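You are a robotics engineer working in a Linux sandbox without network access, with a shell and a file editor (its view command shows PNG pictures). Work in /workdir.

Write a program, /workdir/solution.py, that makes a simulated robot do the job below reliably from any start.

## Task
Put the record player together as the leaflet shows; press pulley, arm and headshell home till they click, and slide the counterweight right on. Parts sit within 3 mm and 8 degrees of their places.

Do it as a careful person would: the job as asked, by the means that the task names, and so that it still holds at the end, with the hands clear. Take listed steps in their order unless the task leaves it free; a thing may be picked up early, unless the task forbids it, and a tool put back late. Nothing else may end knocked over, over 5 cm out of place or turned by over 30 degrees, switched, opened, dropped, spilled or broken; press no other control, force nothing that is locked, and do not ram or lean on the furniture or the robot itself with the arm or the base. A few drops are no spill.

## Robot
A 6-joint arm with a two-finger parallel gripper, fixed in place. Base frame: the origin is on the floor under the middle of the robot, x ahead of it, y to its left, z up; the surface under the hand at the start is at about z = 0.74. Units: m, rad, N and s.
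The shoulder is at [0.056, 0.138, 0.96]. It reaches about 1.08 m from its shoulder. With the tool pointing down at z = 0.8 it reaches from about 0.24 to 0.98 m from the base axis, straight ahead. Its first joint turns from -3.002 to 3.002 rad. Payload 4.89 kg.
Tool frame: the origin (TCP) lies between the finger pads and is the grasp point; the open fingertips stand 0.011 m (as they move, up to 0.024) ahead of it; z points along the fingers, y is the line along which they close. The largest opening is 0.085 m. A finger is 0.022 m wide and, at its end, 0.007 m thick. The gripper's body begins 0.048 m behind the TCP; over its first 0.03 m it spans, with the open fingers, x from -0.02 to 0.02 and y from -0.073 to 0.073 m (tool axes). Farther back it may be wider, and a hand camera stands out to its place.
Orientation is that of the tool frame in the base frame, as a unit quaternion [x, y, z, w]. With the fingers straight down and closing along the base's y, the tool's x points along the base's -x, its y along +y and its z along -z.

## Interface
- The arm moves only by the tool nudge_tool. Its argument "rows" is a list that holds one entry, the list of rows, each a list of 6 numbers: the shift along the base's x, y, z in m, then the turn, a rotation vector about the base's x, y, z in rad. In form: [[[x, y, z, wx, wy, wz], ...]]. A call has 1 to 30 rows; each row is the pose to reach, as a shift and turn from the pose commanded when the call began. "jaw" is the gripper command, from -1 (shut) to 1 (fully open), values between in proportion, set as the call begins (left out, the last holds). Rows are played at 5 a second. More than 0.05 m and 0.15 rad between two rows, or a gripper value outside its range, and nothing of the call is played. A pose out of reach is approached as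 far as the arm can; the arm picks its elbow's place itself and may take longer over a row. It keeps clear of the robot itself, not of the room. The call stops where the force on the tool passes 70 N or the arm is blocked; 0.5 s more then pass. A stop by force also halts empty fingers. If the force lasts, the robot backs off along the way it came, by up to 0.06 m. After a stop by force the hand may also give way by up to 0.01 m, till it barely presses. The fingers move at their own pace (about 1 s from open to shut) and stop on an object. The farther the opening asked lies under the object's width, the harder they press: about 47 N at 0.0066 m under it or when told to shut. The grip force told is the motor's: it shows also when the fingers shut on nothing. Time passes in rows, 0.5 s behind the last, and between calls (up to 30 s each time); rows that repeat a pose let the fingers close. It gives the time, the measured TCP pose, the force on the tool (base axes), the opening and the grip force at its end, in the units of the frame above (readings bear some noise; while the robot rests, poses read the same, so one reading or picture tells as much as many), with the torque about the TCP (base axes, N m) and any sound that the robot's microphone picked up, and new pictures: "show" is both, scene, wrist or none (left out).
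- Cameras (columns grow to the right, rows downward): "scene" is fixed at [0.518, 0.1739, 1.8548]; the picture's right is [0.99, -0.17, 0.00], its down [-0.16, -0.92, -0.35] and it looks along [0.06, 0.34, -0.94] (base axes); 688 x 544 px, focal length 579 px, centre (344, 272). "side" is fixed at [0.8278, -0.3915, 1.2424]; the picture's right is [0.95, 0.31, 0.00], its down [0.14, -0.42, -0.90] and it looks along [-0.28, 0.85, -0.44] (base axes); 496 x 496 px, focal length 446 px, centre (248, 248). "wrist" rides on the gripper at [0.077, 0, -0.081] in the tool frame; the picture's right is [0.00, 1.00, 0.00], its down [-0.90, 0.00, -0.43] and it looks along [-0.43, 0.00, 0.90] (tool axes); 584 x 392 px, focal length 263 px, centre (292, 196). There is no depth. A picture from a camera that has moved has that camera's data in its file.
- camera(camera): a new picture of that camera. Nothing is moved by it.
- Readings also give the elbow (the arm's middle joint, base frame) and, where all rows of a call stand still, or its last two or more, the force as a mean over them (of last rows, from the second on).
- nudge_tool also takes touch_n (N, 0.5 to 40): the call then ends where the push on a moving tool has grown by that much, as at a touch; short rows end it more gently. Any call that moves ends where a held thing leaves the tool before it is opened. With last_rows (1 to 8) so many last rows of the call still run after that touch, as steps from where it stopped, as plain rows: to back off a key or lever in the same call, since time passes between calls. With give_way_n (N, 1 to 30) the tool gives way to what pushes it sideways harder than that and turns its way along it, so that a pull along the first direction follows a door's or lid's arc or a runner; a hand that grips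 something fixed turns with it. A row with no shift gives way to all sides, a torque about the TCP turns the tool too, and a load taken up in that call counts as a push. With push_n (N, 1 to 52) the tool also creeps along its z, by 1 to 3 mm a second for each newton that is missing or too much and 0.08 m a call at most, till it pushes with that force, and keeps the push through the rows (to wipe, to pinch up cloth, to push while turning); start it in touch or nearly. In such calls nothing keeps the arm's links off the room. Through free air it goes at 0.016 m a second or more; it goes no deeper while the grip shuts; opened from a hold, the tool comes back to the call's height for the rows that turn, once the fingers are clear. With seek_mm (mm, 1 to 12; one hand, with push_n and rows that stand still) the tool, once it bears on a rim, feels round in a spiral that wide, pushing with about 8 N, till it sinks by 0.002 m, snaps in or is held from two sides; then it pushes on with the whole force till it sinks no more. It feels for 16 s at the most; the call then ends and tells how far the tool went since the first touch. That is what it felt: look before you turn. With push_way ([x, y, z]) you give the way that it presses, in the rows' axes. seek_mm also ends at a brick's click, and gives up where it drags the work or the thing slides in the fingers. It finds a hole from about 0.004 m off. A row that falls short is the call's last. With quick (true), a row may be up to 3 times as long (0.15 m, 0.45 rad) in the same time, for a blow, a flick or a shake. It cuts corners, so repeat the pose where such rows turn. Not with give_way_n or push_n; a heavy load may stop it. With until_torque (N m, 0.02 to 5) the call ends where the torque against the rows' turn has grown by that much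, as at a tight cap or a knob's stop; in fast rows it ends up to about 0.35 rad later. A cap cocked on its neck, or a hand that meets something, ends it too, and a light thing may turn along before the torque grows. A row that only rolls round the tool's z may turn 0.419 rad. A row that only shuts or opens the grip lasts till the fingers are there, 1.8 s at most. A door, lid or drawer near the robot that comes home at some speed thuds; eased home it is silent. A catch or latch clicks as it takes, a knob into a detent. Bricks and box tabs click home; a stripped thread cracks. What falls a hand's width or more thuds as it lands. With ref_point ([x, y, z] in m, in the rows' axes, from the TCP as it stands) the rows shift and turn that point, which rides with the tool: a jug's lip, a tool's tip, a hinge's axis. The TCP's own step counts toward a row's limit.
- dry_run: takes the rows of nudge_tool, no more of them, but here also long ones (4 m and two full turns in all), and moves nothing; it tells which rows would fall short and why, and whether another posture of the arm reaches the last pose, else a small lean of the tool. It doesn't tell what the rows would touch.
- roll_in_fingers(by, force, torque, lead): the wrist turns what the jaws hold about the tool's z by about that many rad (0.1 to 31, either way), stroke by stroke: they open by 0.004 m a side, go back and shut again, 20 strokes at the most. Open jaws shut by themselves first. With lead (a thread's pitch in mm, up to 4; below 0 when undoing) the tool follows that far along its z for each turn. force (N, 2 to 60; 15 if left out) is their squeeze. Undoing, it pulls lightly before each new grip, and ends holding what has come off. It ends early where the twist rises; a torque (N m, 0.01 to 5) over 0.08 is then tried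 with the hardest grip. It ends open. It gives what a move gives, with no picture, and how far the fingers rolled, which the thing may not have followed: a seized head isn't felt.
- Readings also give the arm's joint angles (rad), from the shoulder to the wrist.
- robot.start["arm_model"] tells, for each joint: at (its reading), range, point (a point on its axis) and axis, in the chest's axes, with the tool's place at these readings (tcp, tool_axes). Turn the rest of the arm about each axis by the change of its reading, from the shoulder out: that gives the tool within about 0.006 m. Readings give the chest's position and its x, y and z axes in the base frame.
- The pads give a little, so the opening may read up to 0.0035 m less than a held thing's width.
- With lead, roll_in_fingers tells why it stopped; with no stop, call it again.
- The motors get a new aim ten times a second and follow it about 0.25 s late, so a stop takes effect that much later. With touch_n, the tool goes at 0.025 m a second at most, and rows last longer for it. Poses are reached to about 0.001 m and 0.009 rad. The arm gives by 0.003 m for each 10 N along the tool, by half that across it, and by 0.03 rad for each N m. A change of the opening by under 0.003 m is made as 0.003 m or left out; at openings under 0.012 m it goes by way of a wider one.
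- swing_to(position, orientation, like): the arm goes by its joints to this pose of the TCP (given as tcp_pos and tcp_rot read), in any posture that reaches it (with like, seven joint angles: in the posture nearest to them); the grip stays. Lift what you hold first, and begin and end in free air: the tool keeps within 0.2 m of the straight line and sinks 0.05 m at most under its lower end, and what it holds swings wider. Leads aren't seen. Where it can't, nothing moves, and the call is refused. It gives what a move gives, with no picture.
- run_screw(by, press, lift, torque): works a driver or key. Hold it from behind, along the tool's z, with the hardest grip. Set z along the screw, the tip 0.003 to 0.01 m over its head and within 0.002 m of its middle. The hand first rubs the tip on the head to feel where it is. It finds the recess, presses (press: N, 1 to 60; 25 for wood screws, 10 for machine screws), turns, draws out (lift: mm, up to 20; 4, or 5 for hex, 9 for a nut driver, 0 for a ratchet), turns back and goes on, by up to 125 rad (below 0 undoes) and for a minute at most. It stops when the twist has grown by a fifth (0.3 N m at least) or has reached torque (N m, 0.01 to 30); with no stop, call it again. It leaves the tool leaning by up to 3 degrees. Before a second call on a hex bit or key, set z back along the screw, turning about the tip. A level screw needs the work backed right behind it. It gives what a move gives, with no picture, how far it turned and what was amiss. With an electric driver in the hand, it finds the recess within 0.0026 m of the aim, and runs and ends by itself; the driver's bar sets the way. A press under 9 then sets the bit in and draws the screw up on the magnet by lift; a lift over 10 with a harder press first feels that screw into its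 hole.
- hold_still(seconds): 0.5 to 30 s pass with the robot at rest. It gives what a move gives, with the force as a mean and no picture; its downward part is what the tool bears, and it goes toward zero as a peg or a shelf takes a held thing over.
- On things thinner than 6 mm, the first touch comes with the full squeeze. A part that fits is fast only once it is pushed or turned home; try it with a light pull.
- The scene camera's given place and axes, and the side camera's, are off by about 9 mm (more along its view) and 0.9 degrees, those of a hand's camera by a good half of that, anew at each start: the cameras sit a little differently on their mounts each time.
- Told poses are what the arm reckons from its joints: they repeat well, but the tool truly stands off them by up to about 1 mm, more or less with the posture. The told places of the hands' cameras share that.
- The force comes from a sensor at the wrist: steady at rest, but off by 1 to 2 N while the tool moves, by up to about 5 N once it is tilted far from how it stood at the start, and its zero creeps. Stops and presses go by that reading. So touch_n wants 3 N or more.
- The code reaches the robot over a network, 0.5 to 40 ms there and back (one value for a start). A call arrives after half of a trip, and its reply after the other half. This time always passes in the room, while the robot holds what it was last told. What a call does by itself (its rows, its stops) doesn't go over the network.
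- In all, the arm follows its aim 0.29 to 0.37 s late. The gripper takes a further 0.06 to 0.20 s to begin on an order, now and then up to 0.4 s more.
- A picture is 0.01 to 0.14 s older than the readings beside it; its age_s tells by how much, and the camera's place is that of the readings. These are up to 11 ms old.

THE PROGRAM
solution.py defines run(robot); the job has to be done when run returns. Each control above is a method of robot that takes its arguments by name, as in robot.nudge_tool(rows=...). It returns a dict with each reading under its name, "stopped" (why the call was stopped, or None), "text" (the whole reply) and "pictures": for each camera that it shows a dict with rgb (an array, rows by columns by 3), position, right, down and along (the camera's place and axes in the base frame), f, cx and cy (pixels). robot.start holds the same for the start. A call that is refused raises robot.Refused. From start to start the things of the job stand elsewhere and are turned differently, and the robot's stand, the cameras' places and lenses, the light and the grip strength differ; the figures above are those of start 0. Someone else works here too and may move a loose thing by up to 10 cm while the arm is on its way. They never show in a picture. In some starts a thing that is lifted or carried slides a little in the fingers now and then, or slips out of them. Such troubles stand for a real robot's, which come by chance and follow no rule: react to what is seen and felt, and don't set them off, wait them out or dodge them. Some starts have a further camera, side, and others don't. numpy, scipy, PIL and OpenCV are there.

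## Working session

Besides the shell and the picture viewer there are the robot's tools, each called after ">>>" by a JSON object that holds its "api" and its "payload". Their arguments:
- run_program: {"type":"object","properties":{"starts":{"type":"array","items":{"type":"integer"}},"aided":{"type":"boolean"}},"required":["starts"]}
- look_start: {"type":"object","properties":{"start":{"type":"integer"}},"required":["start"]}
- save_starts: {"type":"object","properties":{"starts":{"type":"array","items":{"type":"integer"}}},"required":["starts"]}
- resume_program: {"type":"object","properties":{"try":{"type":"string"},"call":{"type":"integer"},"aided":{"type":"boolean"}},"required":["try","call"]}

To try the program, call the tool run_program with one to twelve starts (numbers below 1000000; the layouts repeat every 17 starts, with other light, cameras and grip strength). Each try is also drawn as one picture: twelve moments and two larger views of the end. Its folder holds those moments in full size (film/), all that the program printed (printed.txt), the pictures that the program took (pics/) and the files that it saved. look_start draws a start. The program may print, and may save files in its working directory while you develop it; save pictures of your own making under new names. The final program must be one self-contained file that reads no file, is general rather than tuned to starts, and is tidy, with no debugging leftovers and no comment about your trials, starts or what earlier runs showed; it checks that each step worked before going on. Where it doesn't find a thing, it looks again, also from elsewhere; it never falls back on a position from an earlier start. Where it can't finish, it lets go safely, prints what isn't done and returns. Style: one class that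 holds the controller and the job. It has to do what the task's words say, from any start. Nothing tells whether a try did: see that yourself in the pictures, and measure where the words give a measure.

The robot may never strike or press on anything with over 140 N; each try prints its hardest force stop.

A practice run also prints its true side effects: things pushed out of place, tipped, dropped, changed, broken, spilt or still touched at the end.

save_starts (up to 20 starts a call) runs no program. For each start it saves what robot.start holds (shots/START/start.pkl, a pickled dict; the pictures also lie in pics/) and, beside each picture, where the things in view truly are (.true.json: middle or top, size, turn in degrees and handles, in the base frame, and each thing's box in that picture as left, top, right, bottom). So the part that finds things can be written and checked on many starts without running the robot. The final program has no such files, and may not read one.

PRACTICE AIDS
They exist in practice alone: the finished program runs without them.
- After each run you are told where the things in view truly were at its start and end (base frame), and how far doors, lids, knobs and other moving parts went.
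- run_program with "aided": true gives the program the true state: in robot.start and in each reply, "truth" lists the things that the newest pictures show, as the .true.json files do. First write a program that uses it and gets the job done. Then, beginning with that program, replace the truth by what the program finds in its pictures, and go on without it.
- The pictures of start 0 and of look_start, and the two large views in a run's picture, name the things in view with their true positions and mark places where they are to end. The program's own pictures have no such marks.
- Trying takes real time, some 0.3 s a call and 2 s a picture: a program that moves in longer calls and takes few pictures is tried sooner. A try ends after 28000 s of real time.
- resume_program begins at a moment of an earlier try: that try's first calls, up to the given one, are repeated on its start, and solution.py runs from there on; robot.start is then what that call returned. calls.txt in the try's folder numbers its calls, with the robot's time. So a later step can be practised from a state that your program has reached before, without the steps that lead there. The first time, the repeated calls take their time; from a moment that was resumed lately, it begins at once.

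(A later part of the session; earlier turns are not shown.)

```bash
cd /workdir; cat src/00_head.py src/10_init.py src/20_see.py
```

```text
"""Puts the record player together with one arm, guided by the wrist camera and by touch.

Every part is described by a few cylinders and boxes. These models are matched to the
pictures to find the parts, to see how they sit in the fingers and to check each step, and
they are the obstacles when grips and moves are chosen. Poses are 4 x 4 matrices in metres;
the tables of dimensions are in millimetres.
"""
import itertools
import re
from types import SimpleNamespace

import cv2
import numpy as np
from scipy.spatial.transform import Rotation

MM = 0.001
DEG = np.pi / 180
X, Y, Z = np.eye(3)


def unit(v):
    return np.asarray(v, float) / np.linalg.norm(v, axis=-1, keepdims=True)


def shift(x, y=None, z=None):
    """A pure shift, from a vector or from three numbers."""
    pose = np.eye(4)
    pose[:3, 3] = x if y is None else (x, y, z)
    return pose


def turn(rotvec):
    """A pure turn, from a rotation vector."""
    pose = np.eye(4)
    pose[:3, :3] = cv2.Rodrigues(np.asarray(rotvec, float))[0]
    return pose


def inv(pose):
    return np.linalg.inv(pose)


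def apply(pose, points):
    return np.asarray(points) @ pose[:3, :3].T + pose[:3, 3]


def twisted(pose, twist):
    """The pose after a shift and a turn about its own origin, both in the outer axes."""
    result = turn(twist[3:]) @ pose
    result[:3, 3] = pose[:3, 3] + twist[:3]
    return result


def twist_between(start, end):
    rotvec = Rotation.from_matrix(end[:3, :3] @ start[:3, :3].T).as_rotvec()
    return np.r_[end[:3, 3] - start[:3, 3], rotvec]


def angle_between(a, b):
    return np.arccos(np.clip(unit(a) @ unit(b), -1, 1))


def aligned(pose, own, way):
    """The pose turned about its origin, as little as can be, so that its axis own lies along way."""
    now = pose[:3, :3] @ own
    axis = np.cross(now, way)
    if np.linalg.norm(axis) < 1e-9:
        axis = np.cross(now, [0.6, 0.48, 0.64])
    return twisted(pose, np.r_[0, 0, 0, unit(axis) * angle_between(now, way)])


def heading(vector):
    return np.arctan2(vector[1], vector[0])


def post(x, y, low, high, radius, colour, rims=(0, 1)):
    """A cylinder along z; rims names the ends whose rim shows as an edge."""
    return SimpleNamespace(frame=shift(x * MM, y * MM, 0), radius=radius * MM, colour=colour, rims=rims,
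                           low=np.array([-radius, -radius, low]) * MM, high=np.array([radius, radius, high]) * MM)


def rod(low, high, radius, colour, rims=(0, 1)):
    """A cylinder on the y axis."""
    solid = post(0, 0, low, high, radius, colour, rims)
    solid.frame = turn(-90 * DEG * X)
    return solid


def block(xs, ys, zs, colour, lean=0):
    low, high = np.array([xs, ys, zs]).T * MM
    return SimpleNamespace(frame=turn(-lean * DEG * X), radius=None, colour=colour, low=low, high=high)


def corners(box):
    return np.array(list(itertools.product(*zip(box.low, box.high))))


# Places on the plinth, from the middle of its footprint.
MOTOR, IDLER_POST, BEARING, PILLAR, FORK = (-89, 49), (-69.6, 29.6), (-40, 0), (108, 55), (108, -45)
# Platter and mat: radius of the hub, outer radius of the windows, half the width of a spoke.
WINDOW = (22.1 * MM, 58 * MM, 9.1 * MM)

SOLIDS = {
    "leaflet": [block((-210, 210), (0, 1), (0, 300), "print", lean=27.5)],
    "plinth": [block((-155, 155), (-115, 115), (12, 43), "walnut"),
               post(*BEARING, 45, 58.3, 12, "brass"), post(*BEARING, 58.3, 58.4, 5.2, "black", (1,)),
               post(*MOTOR, 45, 55.5, 16, "metal"), post(*MOTOR, 55.5, 66.7, 1.5, "metal", (1,)),
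               post(*IDLER_POST, 45, 61, 6.5, "black"), post(*IDLER_POST, 61, 70, 3, "metal", (1,)),
               post(*PILLAR, 45, 49, 20, "black"), post(*PILLAR, 49, 84.4, 14, "metal"),
               post(*PILLAR, 84.4, 84.5, 5.1, "metal", (1,)), post(*FORK, 45, 96, 4.4, "black", (0,)),
               block((100.5, 115.5), (-49, -41), (96, 99), "black"),
               block((100.5, 103.1), (-49, -41), (99, 105.5), "black"),
               block((112.9, 115.5), (-49, -41), (99, 105.5), "black")],
    "tray": [block((-115, 115), (-150, 150), (0, 9.5), "wood"),
             post(-75, 20, 10, 22, 11, "wood"), post(-75, 20, 22, 22.1, 5.3, "black", (1,)),
             post(75, 75, 10, 24, 12, "wood"), post(75, 75, 24, 24.1, 5.3, "black", (1,)),
             post(75, -25, 10, 34, 4, "wood", ()), block((68, 82), (-29, -21), (34, 44), "wood"),
             post(-75, -55, 10, 19, 8, "wood", (1,)), post(-75, -55, 19, 30, 3, "wood", ())],
    "stand": [block((-140, 140), (-28, 28), (0, 9.5), "wood"), block((-13, 13), (-75, 75), (0, 9.5), "wood"),
              *(post(x, 0, 10, high, radius, "wood") for x in (-108, 108) for high, radius in ((29, 17), (41, 3)))],
    "pulley": [post(0, 0, 0.6, 13.4, 7, "brass"), post(0, 0, 0, 14.1, 6.4, "brass"), post(0, 0, -0.1, 0, 2.9, "black", (0,))],
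    "idler": [post(0, 0, 0.4, 7, 20, "black"), post(0, 0, 0, 7.4, 12.6, "metal")],
    "hub": [post(0, 0, 0, 16, 5, "metal", ()), post(0, 0, 16, 26.3, 21, "cream"),
            post(0, 0, 26.3, 52, 3.5, "metal")],
    "platter": [post(0, 0, 0, 10, 94.7, "metal", (1,))],
    "mat": [post(0, 0, 0, 3, 91, "cork", (1,))],
    "weight": [post(0, 0, 0, 14.3, 25.8, "brass"), post(0, 0, 14.3, 24, 11, "brass", ()),
               post(0, 0, 24, 34, 18.9, "brass"), post(0, 0, -0.1, 0, 4.5, "black", (0,))],
    "arm": [post(0, 0, -17, 9.5, 13, "black"), post(0, 0, 9.5, 11.8, 8.1, "metal", (1,)),
            post(0, 0, -31, -17, 4.7, "metal", (0,)), rod(-115.2, -12, 4, "metal", ()),
            rod(-130.3, -115.2, 6.8, "black"), rod(10, 24.2, 8, "black", (1,)), rod(24.2, 56, 4.6, "metal", (1,))],
    "counterweight": [post(0, 0, -9, 9, 14.9, "black"), post(0, 0, -9.1, 9.1, 5, "black")],
    "headshell": [block((-8.7, 8.7), (-44, -6.4), (2.4, 4.8), "black"), block((-8, 8), (-42, -12.3), (-7.8, 2.4), "red"),
                  block((-8, 8), (-42, -12.3), (-12.2, -7.8), "pink"),
                  block((8.7, 22), (-35.2, -30.3), (3.3, 4.6), "black"),
                  rod(-7.1, 0, 5.5, "metal"), rod(0, 9.3, 3, "brass", (1,))],
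}
SPOKED = ("platter", "mat")
ROLLING = ("pulley", "counterweight")
ROUND = ("pulley", "idler", "hub", "weight", "counterweight")
# The leans about its own y, in degrees, in which a part can lie; the usual one comes first.
POSTURES = {"pulley": (0, 90, 180), "idler": (0, 20), "hub": (0, 45, 122), "weight": (0, 17, 105, 180),
            "counterweight": (90, 0), "arm": (90, -90, 0, 180), "headshell": (0, 40, -90, 180, 90)}
# The ways in which a part is put down to be taken anew: which of its own directions then points up.
STOPOVERS = {"pulley": (Z, -X), "hub": (Z - X,), "weight": (Z, -X - 0.27 * Z), "arm": (0.05 * Y - X, 0.05 * Y + X),
             "counterweight": (-X, Z), "headshell": (Z, Y + 0.1 * Z)}

# Log of red over green, of green over blue, and of green, each less the table's; then their spreads.
PAINTS = {"table": (0, 0, -0.04, 0.025, 0.035, 0.2), "wood": (0.26, 0.44, -0.05, 0.045, 0.09, 0.3),
          "walnut": (0.37, 0.27, -0.77, 0.08, 0.11, 0.25), "cork": (0.38, 0.54, -0.34, 0.035, 0.06, 0.2),
          "brass": (0.34, 0.85, -0.4, 0.09, 0.19, 0.35), "cream": (0.03, 0.1, 0.34, 0.025, 0.035, 0.15),
          "metal": (0.04, 0.06, 0, 0.04, 0.06, 0.35), "black": (0.08, 0.12, -1.25, 0.12, 0.2, 0.35),
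          "red": (0.97, 0.48, -1.2, 0.25, 0.15, 0.4), "pink": (0.27, 0.06, 0.12, 0.06, 0.04, 0.22)}
PAINT = {colour: index for index, colour in enumerate(PAINTS)}
PAINT["print"] = len(PAINTS)
# The table's height and the ranges of x and y that are searched.
TABLE, WORKSPACE = 0.74, ((-0.2, 1.25), (-0.9, 1.1))
# The likeness in close views at which no better fit is sought, and the share of it at which a fit is believed.
SURE = {"leaflet": 0.7, "plinth": 0.64, "tray": 0.7, "pulley": 0.72, "idler": 0.84, "hub": 0.82, "platter": 1.0, "mat": 1.0,
        "weight": 0.74, "arm": 0.8, "counterweight": 0.68, "headshell": 0.67}
BELIEVED = 0.75
# The height of the peg stand under platter and mat.
STAND = 0.03
# Where the tray holds parts.
HOLDERS = {"idler": shift(-0.075, -0.055, 0.019), "counterweight": shift(0, 0.1, 0.026) @ turn(-90 * DEG * X),
           "headshell": shift(0, -0.04, 0.022), "arm": shift(0.075, 0.075, 0.041)}


def seat(on, pose, way, entry, mouth, short=0, clicks=False):
    """Where a part belongs on another, the way in and its length, how far before the part's
    final origin the two first meet, and how far short of the end the part may be let go."""
    return SimpleNamespace(on=on, pose=pose, way=way, entry=entry * MM, mouth=mouth * MM, short=short * MM, clicks=clicks)


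def on_plinth(place, height):
    return shift(np.array([*place, height]) * MM)


# The steps, in the leaflet's order.
SEATS = {"pulley": seat("plinth", on_plinth(MOTOR, 58), -Z, 9.5, 9.5, short=4.5, clicks=True),
         "idler": seat("plinth", on_plinth(IDLER_POST, 62), -Z, 9, 9),
         "hub": seat("plinth", on_plinth(BEARING, 46.5), -Z, 12.5, 12.5),
         "platter": seat("plinth", on_plinth(BEARING, 74), -Z, 27, 27),
         "mat": seat("plinth", on_plinth(BEARING, 84), -Z, 17, 17, short=3),
         "weight": seat("plinth", on_plinth(BEARING, 87), -Z, 14, 14),
         "arm": seat("plinth", on_plinth(PILLAR, 104), -Z, 13, -19, short=3, clicks=True),
         "counterweight": seat("arm", shift(0, 33.2 * MM, 0) @ turn(-90 * DEG * X), -Y, 32, 10),
         "headshell": seat("arm", shift(0, -130.3 * MM, 0), Y, 10, 0, clicks=True)}


def handle(frame, low, high, width, spins=(0,), slants=range(0, 360, 15), cost=0):
    """A line along the frame's z on which the pads close: along the frame's y turned by one of the
    spins, with the fingers turned about that by one of the slants (both in degrees)."""
    return SimpleNamespace(frame=frame @ shift(0, 0, (low + high) / 2 * MM), length=(high - low) * MM, width=width * MM,
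                           spins=spins, slants=slants, cost=cost)


def faces(low, high, radius):
    """A handle for taking a round part by its two ends."""
    return handle(shift(0, 0, (low + high) / 2 * MM) @ LENGTHWISE, -radius, radius, high - low, slants=(0,), cost=0.6)


def tube(low, high, width, cost=0):
    """A handle on a rod along y, which can be taken from any side."""
    return handle(LENGTHWISE, low, high, width, range(0, 360, 15), (90, 270), cost)


UPRIGHT, LENGTHWISE, ACROSS_SPOKES = np.eye(4), turn(-90 * DEG * X), turn(45 * DEG * Z)
HANDLES = {"pulley": [handle(UPRIGHT, 0, 13.5, 14), faces(0, 14.1, 6.4)],
           "idler": [handle(UPRIGHT, 0.5, 7, 40), faces(0, 7.4, 12.6)],
           "hub": [handle(UPRIGHT, 16, 26, 42), handle(UPRIGHT, 27, 52, 7, cost=1), handle(UPRIGHT, 0, 15, 10, cost=1)],
           "platter": [handle(ACROSS_SPOKES, 0, 10, 47.8, slants=range(0, 360, 5))],
           "mat": [handle(ACROSS_SPOKES, 0, 3, 47.8, slants=range(0, 360, 5)),
                   handle(shift(0.04 * X), 0, 3, 18.2, slants=range(0, 360, 5), cost=0.8)],
           "weight": [handle(UPRIGHT, 24, 33.5, 37.8), handle(UPRIGHT, 0, 14, 51.6), faces(0, 34, 18)],
           "arm": [handle(UPRIGHT, -17, 9.5, 26, (90, 270)), tube(26, 56, 9.2), tube(-50, -15, 8), tube(-85, -50, 8, cost=1)],
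           "counterweight": [handle(UPRIGHT, -9, 9, 30), faces(-9, 9, 14)],
           "headshell": [handle(LENGTHWISE @ shift(0, -2 * MM, 0), -29, -7, 17.4, (90, 270)),
                         handle(LENGTHWISE @ shift(0, 6 * MM, 0), -40, -14, 16, (90, 270), cost=0.6),
                         handle(LENGTHWISE @ shift(0, 3.7 * MM, 0), -42, -12, 17, (0, 180), cost=0.6), tube(-6, 0, 11, cost=1)]}

# The tool with its fingers down and the camera toward the robot; half a pad's width; the widest opening.
DOWN, PAD, OPEN = turn(180 * DEG * Y), 0.011, 0.085
# A grip on a rod thinner than this bears little twist.
THIN = 0.012


class Setback(Exception):
    """Something did not go as planned; the step is begun anew."""


class Impasse(Setback):
    """A setback that another try is unlikely to mend."""


# The camera's place and line of sight in the tool frame.
LENS, GAZE = np.array([0.077, 0, -0.081]), unit([-0.43, 0, 0.9])
    """The controller and the job."""

    def __init__(self, robot):
        self.robot = robot
        self.shoulder = np.add(robot.start["chest position"], robot.start["arm_model"]["point"][0])
        self.models = {name: self.build_model(name) for name in SOLIDS}
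        self.hands, self.grip_lists, self.chance = {}, {}, np.random.default_rng(0)
        # The camera: its correction on the hand and the table's tint in its pictures.
        self.mount, self.calibrated, self.grey = np.eye(4), False, np.zeros(3)
        # The scene: the table, the things on it, those that need another look, and whether the platter may have been turned.
        self.table, self.table_top, self.bare = TABLE, None, None
        self.poses, self.doubted, self.jostled = {}, set(), False
        # The job: parts that are home, that were taken to their seats, that fell and that clicked.
        self.done, self.brought, self.dropped, self.clicked = [], set(), set(), set()
        # Each part's tries left, and its presses and stopovers so far; the part that is being pushed in; tool poses that failed.
        self.tries, self.presses, self.put_downs = dict.fromkeys(SEATS, 18), dict.fromkeys(SEATS, 0), dict.fromkeys(SEATS, 0)
        self.fitting, self.shunned = None, []
        # The hand: what it holds, how wide that is, the tool pose in that part's frame, and the last readings.
        self.held = self.held_width = self.grip = None
        self.tool = self.width = self.force = None
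        self.note(robot.start)
    # ------------------------------------------------------------------ models

    def build_model(self, name):
        """Samples the sharp edges and the surface of a part."""
        edges, skin = [], []
        solids = SOLIDS[name]

        def arc(frame, radius, z, first=0.0, last=2 * np.pi):
            count = int(np.clip((last - first) * radius / MM, 6, 150))
            a = first + (np.arange(count) + 0.5) / count * (last - first)
            points = np.c_[radius * np.cos(a), radius * np.sin(a), np.full(count, z)]
            edges.append(np.c_[apply(frame, points), np.c_[-np.sin(a), np.cos(a), 0 * a] @ frame[:3, :3].T])

        for solid in solids:
            if solid.radius:
                for end in solid.rims:
                    arc(solid.frame, solid.radius, (solid.low, solid.high)[end][2])
            else:
                edges.append(self.box_edges(solid))
            skin.append(self.surface(solid, np.clip(np.median(solid.high - solid.low) / 12, 3 * MM, 9 * MM)))
        if name in SPOKED:
            inner, outer, half = WINDOW
            top = solids[0].high[2]
            for quarter in range(4):
                frame = turn(quarter * 90 * DEG * Z)
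                for radius in (inner, outer):
                    arc(frame, radius, top, np.arcsin(half / radius), np.arccos(half / radius))
                for side in (half, -half):
                    ends = [(np.sqrt(radius ** 2 - half ** 2), side, top) for radius in (inner, outer)]
                    edges.append(self.line(*apply(frame, ends)))
        skin = np.vstack(skin)
        if name in SPOKED:
            skin = skin[self.window_depth(skin) < 0]
        return SimpleNamespace(edges=np.vstack(edges), skin=skin, middle=(skin.min(0) + skin.max(0)) / 2,
                               size=np.linalg.norm(np.ptp(skin, axis=0)))

    @staticmethod
    def line(a, b):
        """Points between a and b, each with the line's direction."""
        count = int(np.clip(np.linalg.norm(b - a) / (1.2 * MM), 2, 70))
        share = (np.arange(count) + 1.0) / (count + 1)
        return np.c_[a + share[:, None] * (b - a), np.tile(unit(b - a), (count, 1))]

    def box_edges(self, box):
        pairs = itertools.combinations(corners(box), 2)
        return np.vstack([self.line(*apply(box.frame, ends)) for ends in pairs if np.not_equal(*ends).sum() == 1])

    @staticmethod
    def surface(solid, step):
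        """Points spread over a solid's surface."""
        axes = [np.linspace(a, b, int(np.ceil((b - a) / step)) + 1) for a, b in zip(solid.low, solid.high)]
        if not solid.radius:
            grid = np.stack(np.meshgrid(*axes), -1).reshape(-1, 3)
            return apply(solid.frame, grid[((grid == solid.low) | (grid == solid.high)).any(1)])
        points = []
        for radius in np.arange(solid.radius, 0, -step):
            a = np.linspace(0, 2 * np.pi, 4 * max(2, int(2 * radius / step)), endpoint=False)
            for z in axes[2] if radius == solid.radius else axes[2][[0, -1]]:
                points.append(np.c_[radius * np.cos(a), radius * np.sin(a), np.full(len(a), z)])
        return apply(solid.frame, np.vstack(points))

    @staticmethod
    def window_depth(points):
        """How far points lie within a window of the platter or the mat."""
        inner, outer, half = WINDOW
        radius = np.hypot(points[..., 0], points[..., 1])
        return np.minimum(np.minimum(radius - inner, outer - radius), np.abs(points[..., :2]).min(-1) - half)

    def cast(self, name, eye, rays):
        """Depth at which each ray from eye first meets the part (all in its frame), and the solid met."""
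        depth, which = np.full(len(rays), np.inf), np.full(len(rays), -1)
        for index, solid in enumerate(SOLIDS[name]):
            start = (eye - solid.frame[:3, 3]) @ solid.frame[:3, :3]
            way = np.asarray(rays) @ solid.frame[:3, :3] + 1e-12
            low, high = (solid.low + 2e-5 - start) / way, (solid.high - 2e-5 - start) / way
            enter, leave = np.minimum(low, high).max(1), np.maximum(low, high).min(1)
            if solid.radius:
                a, b = way[:, 0] ** 2 + way[:, 1] ** 2, way[:, :2] @ start[:2]
                square = b * b - a * (start[:2] @ start[:2] - (solid.radius - 6e-5) ** 2)
                root = np.sqrt(np.maximum(square, 0))
                enter, leave = np.maximum(enter, (-b - root) / a), np.minimum(leave, (-b + root) / a)
            hit = (enter < leave) & (enter > 0) & (enter < depth)
            if name in SPOKED:
                hit &= self.window_depth(start + enter[:, None] * way) < 0
            depth[hit], which[hit] = enter[hit], index
        return depth, which

    def riders(self, name, pose):
        """The finished parts that sit on this one, with their poses."""
        poses = {name: pose}
        for other in self.done:
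            if SEATS[other].on in poses and other != name:
                poses[other] = poses[SEATS[other].on] @ SEATS[other].pose
        return list(poses.items())[1:]

    def in_sight(self, name, pose, eye, points):
        """Which points are not hidden from the eye by the parts that sit on this one."""
        shown = np.ones(len(points), bool)
        for other, other_pose in self.riders(name, pose):
            other_eye = apply(inv(other_pose), eye)
            shown &= self.cast(other, other_eye, apply(inv(other_pose), points) - other_eye)[0] > 0.995
        return shown

    def outline(self, name, pose, view, stride=1):
        """The part's visible edge points: in the base frame, in the picture, and their normals there."""
        camera = self.camera_pose(view)
        eye = apply(inv(pose), camera[:3, 3])
        edges = [self.models[name].edges]
        for solid in SOLIDS[name]:
            if solid.radius and solid.high[2] - solid.low[2] > 2.5 * MM:
                seen_from = apply(inv(solid.frame), eye)
                spread = np.arccos(min(1.0, solid.radius / (np.hypot(*seen_from[:2]) + 1e-9)))
                for a in heading(seen_from) + np.array([spread, -spread]) if spread else ():
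                    ends = [(solid.radius * np.cos(a), solid.radius * np.sin(a), end[2]) for end in (solid.low, solid.high)]
                    edges.append(self.line(*apply(solid.frame, ends)))
        edges = np.vstack(edges)[::stride]
        points = apply(pose, edges[:, :3])
        shown = self.cast(name, eye, edges[:, :3] - eye)[0] > 0.998
        shown &= self.in_sight(name, pose, camera[:3, 3], points)
        shown &= (points - camera[:3, 3]) @ camera[:3, 2] > 0.02
        points, tangents = points[shown], edges[shown, 3:] @ pose[:3, :3].T
        pixels = self.project(view, points)
        along = self.project(view, points + 1e-4 * tangents) - pixels + 1e-12
        return points, pixels, unit(along[:, ::-1] * [-1, 1])

    # ------------------------------------------------------------------ pictures

    def camera_pose(self, view):
        return shift(view.slack) @ view.told @ self.mount

    def project(self, view, points):
        local = apply(inv(self.camera_pose(view)), points)
        return local[..., :2] / np.maximum(local[..., 2:], 0.005) * view.focal + view.centre

    def rays(self, view, pixels):
        pixels = np.asarray(pixels, float)
        local = np.concatenate([(pixels - view.centre) / view.focal, np.ones(pixels.shape[:-1] + (1,))], -1)
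        return local @ self.camera_pose(view)[:3, :3].T

    def onto_level(self, view, pixels, height):
        eye, rays = self.camera_pose(view)[:3, 3], self.rays(view, pixels)
        return eye + rays * (height - eye[2]) / np.minimum(rays[..., 2:], -1e-3)

    @staticmethod
    def usable(view, pixels):
        """Which pixels lie in the picture and are not covered by the gripper."""
        column, row = np.rint(pixels).astype(int).T
        height, width = view.free.shape
        return view.free[row.clip(0, height - 1), column.clip(0, width - 1)]

    @staticmethod
    def nearest_edges(view, pixels, normals, reach):
        """Offset along each normal to the best edge within reach, and that edge's strength."""
        steps = np.arange(-reach - 1, reach + 1.01, 0.25)
        profile = 0
        for aside in (-1, 0, 1):
            at = (pixels + aside * normals[:, ::-1] * [-1, 1])[:, None] + steps[:, None] * normals[:, None]
            profile = profile + cv2.remap(view.image, at.astype(np.float32), None, cv2.INTER_CUBIC) / 3
        slope, steps = np.linalg.norm(profile[:, 4:] - profile[:, :-4], axis=2), steps[3:-3]
        before, here, after = slope[:, :-2], slope[:, 1:-1], slope[:, 2:]
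        merit = np.where((here >= before) & (here > after) & (here > 3),
                         np.sqrt(here) * np.exp(-0.85 * (steps / reach) ** 2), 0)
        best = np.arange(len(pixels)), merit.argmax(1)
        bend = np.minimum(before[best] - 2 * here[best] + after[best], -1e-6)
        offsets = steps[best[1]] + 0.125 * np.clip((before[best] - after[best]) / bend, -1, 1)
        return offsets, np.where(merit[best] > 0, np.minimum(here[best] / 12, 1), 0)

    def edge_terms(self, name, pose, view, reach):
        """Matched edge points: their pixel offsets, strengths, and how each moves with the part."""
        points, pixels, normals = self.outline(name, pose, view)
        keep = self.usable(view, pixels)
        points, pixels, normals = points[keep], pixels[keep], normals[keep]
        if not len(points):
            return points, np.zeros(0), np.zeros(0), np.zeros((0, 3))
        offsets, strengths = self.nearest_edges(view, pixels, normals, reach)
        camera = self.camera_pose(view)
        depth = (points - camera[:3, 3]) @ camera[:3, 2]
        gain = np.c_[normals * view.focal, -((pixels - view.centre) * normals).sum(1)] / depth[:, None]
        return points, offsets, strengths, gain @ camera[:3, :3].T

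    @staticmethod
    def robust_step(jacobian, offsets, strengths, reach, stiffness, strain):
        """One least-squares step that discounts stray edges and is drawn toward a prior."""
        step = np.zeros(jacobian.shape[1])
        for _ in range(6):
            weights = strengths / (1 + ((offsets - jacobian @ step) / max(0.35, reach / 4)) ** 2)
            step = np.linalg.solve(jacobian.T @ (weights[:, None] * jacobian) + stiffness,
                                   jacobian.T @ (weights * offsets) - stiffness @ strain)
        return step

    def refine(self, name, pose, views, doubt, reaches=(5, 3.5, 2.5, 2, 1.5, 1.5), about=None):
        """Fits the part's edges to the pictures, chiefly near the frame about; doubt is how far its six freedoms may go."""
        prior = frame = shift(apply(pose, self.models[name].middle)) if about is None else about
        offset, both = inv(frame) @ pose, np.kron(np.eye(2), frame[:3, :3])
        stiffness = both @ np.diag(1 / np.square(doubt)) @ both.T
        for reach in reaches:
            terms = [self.edge_terms(name, frame @ offset, view, reach) for view in views]
            points, offsets, strengths, gain = (np.concatenate(column) for column in zip(*terms))
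            levers = points - frame[:3, 3]
            if about is not None:
                strengths = strengths / (1 + np.square(levers / 0.1).sum(1))
            step = self.robust_step(np.c_[gain, np.cross(levers, gain)], offsets, strengths, reach, stiffness, twist_between(prior, frame))
            frame = twisted(frame, step)
        return frame @ offset

    def agreement(self, name, pose, views):
        """The share of the part's visible edges that lie right on edges of the pictures."""
        terms = [self.edge_terms(name, pose, view, 1.5) for view in views]
        offsets, strengths = (np.concatenate([term[index] for term in terms]) for index in (1, 2))
        return (((abs(offsets) < 0.7) * strengths).sum() + 10) / (len(offsets) + 15)

    def calibrate(self, plinth, sightings, views):
        """Finds how the camera really sits on the hand, from the plinth's seeming pose in views from all round."""
        count = len(views)
        doubt = np.r_[[0.05] * 3, 0.001, 0.001, 0.2, [0.008] * 3, [0.015] * 3, [0.0002] * 3 * count]
        for reach in (6, 5, 4, 3, 2, 1.5, 1.5, 1.5):
            terms = []
            for index, view in enumerate(views):
                points, offsets, strengths, gain = self.edge_terms("plinth", plinth, view, reach)
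                if reach == 6:
                    offsets = (gain * (apply(sightings[index] @ inv(plinth), points) - points)).sum(1)
                    strengths = np.ones(len(points))
                camera = self.camera_pose(view)
                jacobian = np.zeros((len(points), len(doubt)))
                jacobian[:, :6] = np.c_[gain, np.cross(points - plinth[:3, 3], gain)]
                jacobian[:, 6:9] = -gain @ view.told[:3, :3]
                jacobian[:, 9:12] = -np.cross(points - camera[:3, 3], gain) @ view.told[:3, :3]
                jacobian[:, 12 + 3 * index:15 + 3 * index] = -gain
                terms.append((jacobian, offsets, strengths))
            strain = np.r_[np.zeros(3), np.cross(Z, plinth[:3, 2]), twist_between(np.eye(4), self.mount),
                           np.ravel([view.slack for view in views])]
            step = self.robust_step(*(np.concatenate(column) for column in zip(*terms)), reach,
                                    np.diag(1 / doubt ** 2), strain)
            plinth, self.mount = twisted(plinth, step[:6]), twisted(self.mount, step[6:12])
            for view, slack in zip(views, step[12:].reshape(-1, 3)):
                view.slack = view.slack + slack
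        return plinth
```

```bash
cd /workdir; cat src/30_search.py
```

```text
    # ------------------------------------------------------------------ recognising

    @staticmethod
    def tints(image):
        red, green, blue = cv2.split(np.log(image + 4))
        return np.dstack([red - green, green - blue, green])

    def balance(self, views):
        """Takes the commonest greyish tint in the pictures as the table's."""
        tints = np.vstack([self.tints(view.image)[view.free & (view.image[..., 1] > 35)] for view in views])
        counts, reds, greens = np.histogram2d(tints[:, 0], tints[:, 1], 120, [(-0.25, 0.3), (-0.25, 0.35)])
        row, column = np.unravel_index(cv2.GaussianBlur(counts, (0, 0), 2).argmax(), counts.shape)
        self.grey = np.float32([reds[row:row + 2].mean(), greens[column:column + 2].mean(), 0])

    @staticmethod
    def grain(image):
        """Each pixel's edge direction as a doubled angle, with a length that nears 1 at a clear edge."""
        logs = np.atleast_3d(np.log(image + 20))
        across, down = (np.atleast_3d(cv2.Scharr(logs, cv2.CV_32F, *order)) / 32 for order in ((1, 0), (0, 1)))
        doubled = np.dstack([(across ** 2 - down ** 2).sum(-1), 2 * (across * down).sum(-1)])
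        return doubled / (np.linalg.norm(doubled, axis=-1, keepdims=True) + 0.035 ** 2)

    def interpret(self, view):
        """Adds to a view its edges and, for each pixel, how likely each material is."""
        if hasattr(view, "paints"):
            return
        table = np.float32(list(PAINTS.values()))
        offsets = (self.tints(view.image) - self.grey)[:, :, None] - table[:, :3]
        misfit = np.square(offsets[..., 0] / table[:, 3]) + np.square(offsets[..., 1] / table[:, 4])
        plain = (misfit[..., :3] < 1.5) & view.free[..., None]
        exposure = np.median(offsets[..., :3, 2][plain] if plain.sum() > 500 else offsets[..., 0, 2])
        misfit += np.square((offsets[..., 2] - exposure) / table[:, 5])
        odds = (1 + misfit / 9) ** -6 / table[:, 3:].prod(1)
        odds /= odds.sum(-1, keepdims=True) + 0.5
        odds[..., PAINT["metal"]] += odds[..., PAINT["cream"]] + odds[..., PAINT["table"]]
        grain = self.grain(view.image)
        busy = np.minimum(1, 2.5 * cv2.GaussianBlur(np.linalg.norm(grain, axis=-1) ** 2 * view.free, (0, 0), 6))
        view.paints = np.dstack([odds, busy]) * view.free[..., None]
        view.edges = np.dstack([grain, np.ones_like(busy)]) * view.free[..., None]

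    @staticmethod
    def grid(pitch, height):
        """Rows and columns of points that cover the workspace at this height."""
        return np.stack(np.meshgrid(*(np.arange(*span, pitch, dtype=np.float32) for span in WORKSPACE), [height]), -1)[:, :, 0]

    def overhead(self, views, height, pitch):
        """Materials and edges of all views, laid onto a level plane and averaged."""
        grid = self.grid(pitch, height)
        total, count = (np.zeros((*grid.shape[:2], layers), np.float32) for layers in (len(PAINT) + 2, 1))
        for view in views:
            self.interpret(view)
            eye = self.camera_pose(view)[:3, 3]
            columns, rows = np.flatnonzero(abs(grid[0, :, 0] - eye[0]) < 0.55), np.flatnonzero(abs(grid[:, 0, 1] - eye[1]) < 0.55)
            patch = slice(rows[0], rows[-1] + 1), slice(columns[0], columns[-1] + 1)
            points = grid[patch]
            pixels = np.float32(self.project(view, points))
            paints, image, free = (cv2.remap(cv2.GaussianBlur(layer, (0, 0), pitch / (5 * MM)), pixels, None, cv2.INTER_LINEAR)
                                   for layer in (view.paints, view.image, np.float32(view.free)))
            weight = (cv2.erode(free, np.ones((3, 3))) > 0.99) * np.exp(-np.square((points - eye)[..., :2] / 0.3).sum(-1))
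            total[patch] += np.dstack([paints, self.grain(image)]) * np.float32(weight[..., None])
            count[patch] += weight[..., None]
        return total / (count + 0.005)

    def map_table(self, views):
        """Notes, on a 1 cm grid, how far the table top reaches and how much bare room there is round each place."""
        bare = cv2.medianBlur(np.uint8(self.overhead(views, self.table, 0.01)[..., PAINT["table"]] > 0.25), 3)
        self.bare = 0.01 * cv2.distanceTransform(bare, cv2.DIST_L2, 3)
        _, labels, sizes, _ = cv2.connectedComponentsWithStats(np.uint8(self.bare > 0.015))
        wide = (sizes[labels, cv2.CC_STAT_AREA] > 150) & (labels > 0)
        self.table_top = np.ones(bare.shape)
        if wide.sum() > 1500:
            hull = cv2.fillConvexPoly(0 * bare, cv2.convexHull(cv2.findNonZero(np.uint8(wide))), 1)
            self.table_top = 0.75 * cv2.dilate(hull, np.ones((9, 9))) + 0.25 * cv2.erode(hull, np.ones((5, 5)))
        self.table_top[abs(np.linalg.norm(self.grid(0.01, self.shoulder[2]) - self.shoulder, axis=-1) - 0.72) > 0.38] = 0

    def from_above(self, name, pose, pitch):
        """Weights for the overhead maps that favour this part, in this pose, on a plain background."""
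        half = int(self.models[name].size / 2 / pitch) + 6
        grid = np.mgrid[-half:half + 1, -half:half + 1][::-1].reshape(2, -1).T * pitch
        eye = apply(pose, self.models[name].middle) + 100 * Z
        which = self.cast(name, apply(inv(pose), eye), np.c_[grid, np.full(len(grid), -100)] @ pose[:3, :3])[1]
        which = which.reshape(2 * half + 1, -1)
        inside = np.uint8(which >= 0)
        around = cv2.dilate(inside, np.ones((9, 9))) - cv2.dilate(inside, np.ones((3, 3)))
        weights = np.eye(len(PAINT))[[PAINT[solid.colour] for solid in SOLIDS[name]]][which] * inside[..., None]
        weights[..., PAINT["metal"]] *= 0.3
        weights /= weights.sum()
        ground = -0.5 * weights.sum((0, 1))
        ground[PAINT["metal"]] = 0
        ground[:1 if self.models[name].size > 0.22 else 3] += 0.5
        rims = self.grain(cv2.GaussianBlur(np.float32(which + 1) * 100, (0, 0), 0.6))
        return np.float32(np.dstack([weights + ground * around[..., None] / around.sum(),
                                     rims / np.linalg.norm(rims, axis=-1).sum()]))

    def orientations(self, name, leans, step):
        """The part at each lean, turned about the vertical in steps that move its ends by about step."""
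        span = 90 if name in SPOKED else 360
        for lean in leans:
            count = 1 if name in ROUND and lean % 180 == 0 else int(span * DEG * self.models[name].size / 2 / step)
            for yaw in np.arange(count) * span / count:
                yield turn(yaw * DEG * Z) @ turn(lean * DEG * Y) @ shift(-self.models[name].middle)

    def rested(self, name, pose):
        """The pose raised or lowered until the part lies on the table or on one of the large things."""
        points = apply(pose, self.models[name].skin)
        ground = np.full(len(points), self.table)
        for other in ("tray", "stand", "plinth", "platter", "mat"):
            if other in self.poses and self.models[other].size > self.models[name].size + 0.03:
                slab, local = SOLIDS[other][0], apply(inv(self.poses[other]), points)[:, :2]
                over = np.hypot(*local.T) < slab.radius if slab.radius else (abs(local) < slab.high[:2]).all(1)
                ground[over] = np.maximum(ground[over], self.poses[other][2, 3] + slab.high[2] + (2 * MM if other == "plinth" else 0))
        return shift((ground - points[:, 2]).max() * Z) @ pose

    def proposals(self, name, views, rise=0):
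        """The places at which the part, seen from above in its usual posture, fits best, with their scores."""
        model = self.models[name]
        pitch = np.clip(model.size / 55, 2.5 * MM, 8 * MM)
        poses = list(self.orientations(name, POSTURES.get(name, (0,))[:1], 3.5 * pitch))
        top = np.percentile(apply(poses[0], model.skin)[:, 2] - apply(poses[0], model.skin)[:, 2].min(), 65)
        height = self.table + (rise or (STAND if name in SPOKED else 0 if model.size > 0.22 else 0.007)) + min(top, 0.06)
        maps = cv2.split(self.overhead(views, height, pitch))
        places = self.grid(pitch, height)
        best, choice = np.zeros(maps[0].shape), np.zeros(maps[0].shape, int)
        for index, pose in enumerate(poses):
            score = sum(cv2.filter2D(layer, -1, weights) for layer, weights in zip(maps, cv2.split(self.from_above(name, pose, pitch)))
                        if abs(weights).sum() > 0.03)
            if name == "leaflet":
                score *= self.faces_robot(pose, places)
            choice[score > best], best = index, np.maximum(score, best)
        if name != "leaflet":
            best *= cv2.resize(self.table_top, best.shape[::-1], interpolation=cv2.INTER_NEAREST)
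        found = []
        while len(found) < 7 and best.max() > 0:
            row, column = np.unravel_index(best.argmax(), best.shape)
            if name == "arm" or not self.taken(places[row, column], name):
                found.append((self.rested(name, shift(places[row, column]) @ poses[choice[row, column]]), best[row, column]))
            cv2.circle(best, (int(column), int(row)), int(max(0.02, model.size / 4) / pitch), -1, -1)
        return found

    def relief(self, points, skip):
        """The height and the material of the known things' tops over these points of the table."""
        heights, paints = points[..., 2].copy(), np.full(points.shape[:-1], PAINT["table"])
        for name, pose in self.poses.items():
            eye = apply(pose, self.models[name].middle) + 100 * Z
            near = (np.linalg.norm((points - eye)[..., :2], axis=-1) < self.models[name].size / 2) & (name != skip)
            depth, which = self.cast(name, apply(inv(pose), eye), (points[near] - eye) @ pose[:3, :3])
            tops = eye[2] - depth * (eye[2] - self.table)
            paints[near] = np.where(tops > heights[near], [PAINT[SOLIDS[name][index].colour] for index in which], paints[near])
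            heights[near] = np.maximum(heights[near], tops)
        return heights, paints

    def strays(self, name, views):
        """Places at which the views show the part's colours and not the ground's, whatever its posture; with their scores."""
        points = self.grid(3 * MM, self.table)
        heights, ground = self.relief(points, name)
        points[..., 2] = heights + 6 * MM
        own = list({PAINT[solid.colour] for solid in SOLIDS[name]} - {PAINT["metal"]})
        bare, coloured, shown = np.zeros((3, *ground.shape))
        for view in views:
            self.interpret(view)
            pixels = self.project(view, points).reshape(-1, 2)
            seen = self.usable(view, pixels).reshape(ground.shape) & (np.linalg.norm(points - view.told[:3, 3], axis=-1) < 0.62)
            column, row = np.rint(pixels[seen.ravel()]).astype(int).T
            bare[seen] += np.minimum(1, 4 * view.paints[row, column, ground[seen]])
            coloured[seen] += np.minimum(1, 3 * view.paints[row, column][:, own].sum(1))
            shown += seen
        odd = np.maximum(0, 1 - 1.3 * bare / (shown + 0.01)) * (0.6 * shown + 0.4 * coloured) / (shown + 0.5)
        odd *= np.isin(ground, [PAINT[colour] for colour in ("table", "wood", "walnut", "cork")])
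        odd *= cv2.morphologyEx(heights, cv2.MORPH_GRADIENT, np.ones((3, 3))) < 4 * MM
        radius = np.clip(self.models[name].size / 4, 6 * MM, 20 * MM) / (3 * MM)
        scores, found = cv2.GaussianBlur(odd, (0, 0), 0.7 * radius) - cv2.GaussianBlur(odd, (0, 0), 2 * radius), []
        scores *= cv2.resize(self.table_top, scores.shape[::-1])
        while len(found) < 6 and scores.max() > 0.03:
            row, column = np.unravel_index(scores.argmax(), scores.shape)
            found.append((self.rested(name, shift(points[row, column] - self.models[name].middle)), 0.7 + 1.5 * scores.max()))
            cv2.circle(scores, (int(column), int(row)), int(2.5 * radius), -1, -1)
        return found

    def faces_robot(self, pose, places):
        """Whether the leaflet, turned as in the pose, stands at these places so as to be read by the robot."""
        return unit((places - self.shoulder)[..., :2]) @ pose[:2, 1] > np.cos(30 * DEG)

    def taken(self, place, name):
        """Whether the place lies in, or right under, something that is known and that nothing lies on."""
        for other, pose in self.poses.items():
            if other not in (name, "stand"):
                which = self.cast(other, apply(inv(pose), place + Z), [-Z @ pose[:3, :3]])[1][0]
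                if which >= (other in ("plinth", "tray") + SPOKED and self.models[name].size < 0.22):
                    return True
        return False

    def likeness(self, name, pose, views, shifts=np.zeros((1, 3))):
        """How well edges and colours agree with the part at the pose, for each of some small shifts."""
        model = self.models[name]
        middle = apply(pose, model.middle)
        skin = model.middle + 0.92 * (model.skin - model.middle)[np.linspace(0, len(model.skin) - 1, 90).astype(int)]
        stride = int(np.ceil(len(model.edges) / 200))
        edge_sum = edge_count = paint_sum = paint_count = shown = 1e-6
        for view in views:
            self.interpret(view)
            slides = (self.project(view, middle + shifts) - self.project(view, middle))[:, None]
            _, pixels, normals = self.outline(name, pose, view, stride)
            eye = apply(inv(pose), self.camera_pose(view)[:3, 3])
            depth, which = self.cast(name, eye, skin - eye)
            met = apply(pose, eye + np.minimum(depth, 1)[:, None] * (skin - eye))
            which[~self.in_sight(name, pose, apply(pose, eye), met)] = -1
            if not len(pixels) or (which < 0).all():
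                continue
            edges = cv2.remap(view.edges, np.float32(pixels + slides), None, cv2.INTER_LINEAR)
            edge_sum += edges[..., 0] @ (normals[:, 0] ** 2 - normals[:, 1] ** 2) + edges[..., 1] @ (2 * normals.prod(1))
            edge_count += edges[..., 2].sum(1) + edges[..., 2].mean(1) * len(model.edges) / stride / 2
            column, row = np.moveaxis(np.rint(self.project(view, apply(pose, skin[which >= 0])) + slides).astype(int), -1, 0)
            row, column = row.clip(0, view.free.shape[0] - 1), column.clip(0, view.free.shape[1] - 1)
            paints = np.array([PAINT[solid.colour] for solid in SOLIDS[name]])[which[which >= 0]]
            weights = np.where(paints == PAINT["metal"], 0.3, 1.0)
            paint_sum += view.paints[row, column, paints] @ weights
            paint_count += view.free[row, column] @ weights
            shown += edges[..., 2].mean(1)
        return (1.2 * edge_sum / edge_count + 0.4 * paint_sum / paint_count) * np.minimum(1, shown / 1.2)

    def match(self, name, guesses, views, reach):
        """The best fit of the part near any of the guessed poses, and its likeness."""
        step = max(reach / 10, 1.5 * MM)
        shifts = np.mgrid[-reach:reach + 1e-6:step, -reach:reach + 1e-6:step, 0:1].reshape(3, -1).T
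        ranked = []
        for guess in guesses:
            scores = self.likeness(name, guess, views, shifts)
            ranked.append((scores.max(), shift(shifts[scores.argmax()]) @ guess))
        ranked.sort(key=lambda entry: -entry[0])
        rise, lean = (0.005, 0.15) if name in SEATS else (1e-4, 1e-4) if self.calibrated else (0.005, 0.005)
        fits = [self.refine(name, pose, views, [0.005, 0.005, rise, lean, lean, 0.15], (4, 3, 2, 1.5, 1.5)) for _, pose in ranked[:5]]
        return max(((pose, self.likeness(name, pose, views)[0]) for pose in fits), key=lambda entry: entry[1])

    def wiggle(self, name, pose, likeness, views):
        """Seeks a better fit of a part that may lean in any way, by tilting it to and fro."""
        model = self.models[name]
        centre, rise = shift(model.middle), model.size / 15
        shifts = np.mgrid[-8:9:2, -8:9:2, 0:1].reshape(3, -1).T * MM
        axes = [apply(turn(yaw * DEG * Z), X) for yaw in range(0, 360, 45)] + ([Z, -Z] if name not in SPOKED else [])
        for _ in range(3):
            ranked = []
            for axis, tilt, height in itertools.product(axes, (12 * DEG, 30 * DEG), (-rise / 2, 0, rise)):
                guess = twisted(pose @ centre, np.r_[height * Z, tilt * axis]) @ inv(centre)
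                scores = self.likeness(name, guess, views, shifts)
                ranked.append((scores.max(), shift(shifts[scores.argmax()]) @ guess))
            reaches = np.geomspace(np.clip(50 * model.size, 3, 10), 1.5, 7)
            fits = [self.refine(name, guess, views, [0.005, 0.005, 0.01, 0.3, 0.3, 0.3], reaches)
                    for guess in [pose] + [guess for _, guess in sorted(ranked, key=lambda entry: -entry[0])[:8]]]
            best = max(((fit, self.likeness(name, fit, views)[0]) for fit in fits), key=lambda entry: entry[1])
            if best[1] < likeness + 0.02:
                break
            pose, likeness = best
        return pose, likeness

    def rolled(self, pose, views):
        """The arm's best fit among all rolls about its tube, which change its outline but little; and that fit's likeness."""
        fits = []
        for first in range(-30, 330, 60):
            guesses = [pose @ turn(roll * DEG * Y) for roll in range(first, first + 60, 10)]
            guess = max(guesses, key=lambda guess: self.likeness("arm", guess, views)[0])
            fits.append(self.refine("arm", guess, views, [0.002, 0.002, 0.002, 0.03, 0.15, 0.03], (3, 2.5, 2, 1.5, 1.5)))
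        return max(((fit, self.likeness("arm", fit, views)[0]) for fit in [pose] + fits), key=lambda entry: entry[1])

    def guesses(self, name, place):
        """Every way in which the part could lie with its middle over the place."""
        step = np.clip(self.models[name].size / 25, 5 * MM, 12 * MM)
        poses = [self.rested(name, shift(place) @ pose) for pose in self.orientations(name, POSTURES.get(name, (0,)), step)]
        if name == "leaflet":
            poses = [pose for pose in poses if self.faces_robot(pose, place)] or poses
        if name in SPOKED:
            poses += [shift((self.table + STAND - pose[2, 3]) * Z) @ pose for pose in poses]
        return poses + [pose for pose in self.homes(name) if np.linalg.norm((apply(pose, self.models[name].middle) - place)[:2]) < 0.04]

    def lumps(self, points, views, colour, radius, most):
        """Those of the points at which the views agree best on a lump of this colour and radius."""
        total, count = np.zeros(len(points)), np.zeros(len(points))
        for view in views:
            size = radius * view.focal / np.linalg.norm(points.mean(0) - view.told[:3, 3])
            core, around = (cv2.GaussianBlur(view.paints[..., PAINT[colour]], (0, 0), share * size) for share in (0.55, 1.6))
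            pixels = self.project(view, points)
            shown = self.usable(view, pixels)
            column, row = np.rint(pixels[shown]).astype(int).T
            total[shown] += np.sqrt(np.maximum(0, core - 0.5 * around))[row, column]
            count += shown
        scores, spots = total / np.maximum(count + 0.5, 2.5), []
        for _ in range(most):
            spots.append(points[scores.argmax()])
            scores[np.linalg.norm(points - spots[-1], axis=1) < radius] = 0
        return spots

    def airspace(self, name, place, reach):
        """Points above the table round the place that lie in no other thing."""
        points = np.mgrid[-reach:reach:3 * MM, -reach:reach:3 * MM, 6 * MM:0.15:3 * MM].reshape(3, -1).T + [*place[:2], self.table]
        return points[self.room(points, (name,), 0.005) > 3 * MM]

    def tumbled(self, name, place, views):
        """Ways in which the part could be caught, at any lean, where its colour shows near the place."""
        colour = max(SOLIDS[name], key=lambda solid: np.prod(solid.high - solid.low)).colour
        body = np.vstack([self.surface(solid, 3 * MM) for solid in SOLIDS[name] if solid.colour == colour])
        spot = self.lumps(self.airspace(name, place, 0.03), views, colour, 1.2 * np.linalg.norm(body.std(0)), 1)[0]
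        turns = Rotation.random(300 if name in ROUND else 900, random_state=self.chance).as_rotvec()
        poses = [shift(spot) @ turn(rotvec) @ shift(-body.mean(0)) for rotvec in turns]
        return [pose for pose in poses if abs(self.room(apply(pose, self.models[name].skin[::3]), (name,)).min()) < 8 * MM]

    def cork_fits(self, place, views):
        """Poses of the mat, at any slope, bred to cover just its colour in the views, so that the platter cannot mislead them."""
        grid = np.mgrid[-110:111:10, -110:111:10, 2:3].reshape(3, -1).T * MM
        grid = grid[np.linalg.norm(grid, axis=1) < 0.112]
        signs, spread = -np.sign(self.distance("mat", np.eye(4), grid)), np.array([0.05, 0.05, 0.03, 0.3, 0.3, 0.6])
        corks = [cv2.GaussianBlur(np.minimum(1, 3 * view.paints[..., PAINT["cork"]]) - 0.5 * view.free, (0, 0), 2) for view in views]
        twists = np.zeros((100, 6))
        for share in np.geomspace(1, 0.02, 20):
            twists = np.repeat(twists, 15, 0) + share * spread * self.chance.normal(size=(1500, 6))
            points = grid @ Rotation.from_rotvec(twists[:, 3:]).inv().as_matrix() + (place + twists[:, :3])[:, None]
            scores = sum(cv2.remap(cork, np.float32(self.project(view, points)), None, cv2.INTER_LINEAR) @ signs for cork, view in zip(corks, views))
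            twists = twists[np.argsort(-scores)[:100]]
        return [twisted(shift(place), twist) for twist in twists[:20]]

    def spanning(self, place, views):
        """Ways in which the arm could lie, at any slope, with its housing and its socket on two black lumps near the place."""
        points = self.airspace("arm", place, 0.14)
        socket, span, poses = -122.7 * MM * Y, np.array([0, 122.7, -3.7]) * MM, []
        for housing in self.lumps(points, views, "black", 13 * MM, 6):
            for end in self.lumps(points[abs(np.linalg.norm(points - housing, axis=1) - span[1]) < 9 * MM], views, "black", 7 * MM, 4):
                pose = aligned(shift(end), unit(span), housing - end)
                poses += [pose @ turn(roll * DEG * unit(span)) @ shift(-socket) for roll in range(0, 360, 30)]
        return poses

    def homes(self, name):
        """The part's pose in its holder on the tray and, once it has been brought there, in its seat."""
        poses = [self.poses["tray"] @ HOLDERS[name]] if name in HOLDERS and "tray" in self.poses else []
        return poses + ([self.seat_pose(name)] if name in self.brought else [])

    def best_views(self, name, pose, views, most=3):
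        """The views that show most of the part, and largest."""
        points = apply(pose, self.models[name].skin[::7])
        worth = [self.usable(view, self.project(view, points)).mean() ** 2 / np.linalg.norm(view.told[:3, 3] - points.mean(0))
                 for view in views]
        return [views[index] for index in np.argsort(worth)[::-1][:most] if worth[index] > 0]

    def bore_down(self, pose, views):
        """How clearly the pictures show the pulley's bore at its foot and its groove near the top; below 0 for the reverse."""
        def shades(view, radius, angles, height):
            points = np.c_[radius * np.cos(angles), radius * np.sin(angles), np.full(len(angles), height)] * MM
            pixels = np.float32(self.project(view, apply(pose, points))[None])
            return cv2.remap(view.image[..., 1], pixels, None, cv2.INTER_LINEAR)[0] + 4

        around, evidence = np.arange(12) * 30 * DEG, 0.0
        for view, (end, groove, side) in itertools.product(views, ((0, 3.1, -1), (14, 11, 1))):
            eye = unit(apply(inv(pose), self.camera_pose(view)[:3, 3]) - end * MM * Z)
            if not self.usable(view, self.project(view, apply(pose, self.models["pulley"].skin))).all():
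                continue
            if side * eye[2] > 0.35:
                darkness = np.percentile(shades(view, 1.3, around, end), 25) / np.median(shades(view, 4.7, around, end))
                evidence += eye[2] * (min(1, darkness) - 0.72)
            if abs(eye[2]) < 0.7:
                band = [np.log(shades(view, 7, heading(eye) + np.linspace(-0.6, 0.6, 5), groove + step)).mean() for step in (-1.5, 0, 1.5)]
                evidence += 2 * side * np.dot(band, [0.5, -1, 0.5])
        return evidence

    def settled(self, name, pose, likeness, views):
        """The fit made level and laid on its support, if the pictures allow that."""
        model = self.models[name]
        centred, up = pose @ shift(model.middle), pose[2, :3]
        own = np.eye(3)[abs(up).argmax()] * np.sign(up[abs(up).argmax()])
        if name in ROUND and abs(up[2]) < 0.7:
            own = unit(up * [1, 1, 0])
        if angle_between(up, own) > 3 * DEG + 4 * MM / model.size or (name == "arm" and not own[2]):
            return pose, likeness
        level = aligned(centred, own, Z) @ shift(-model.middle)
        lying = self.rested(name, level)
        rests = abs(lying[2, 3] - level[2, 3]) < 2 * MM
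        level = self.refine(name, lying if rests else level, views, [0.002, 0.002, 5e-5 if rests else 0.002, 1e-4, 1e-4, 0.1], (2, 1.5, 1.5))
        level_likeness = self.likeness(name, level, views)[0]
        return (level, level_likeness) if level_likeness > likeness - 0.05 else (pose, likeness)
```

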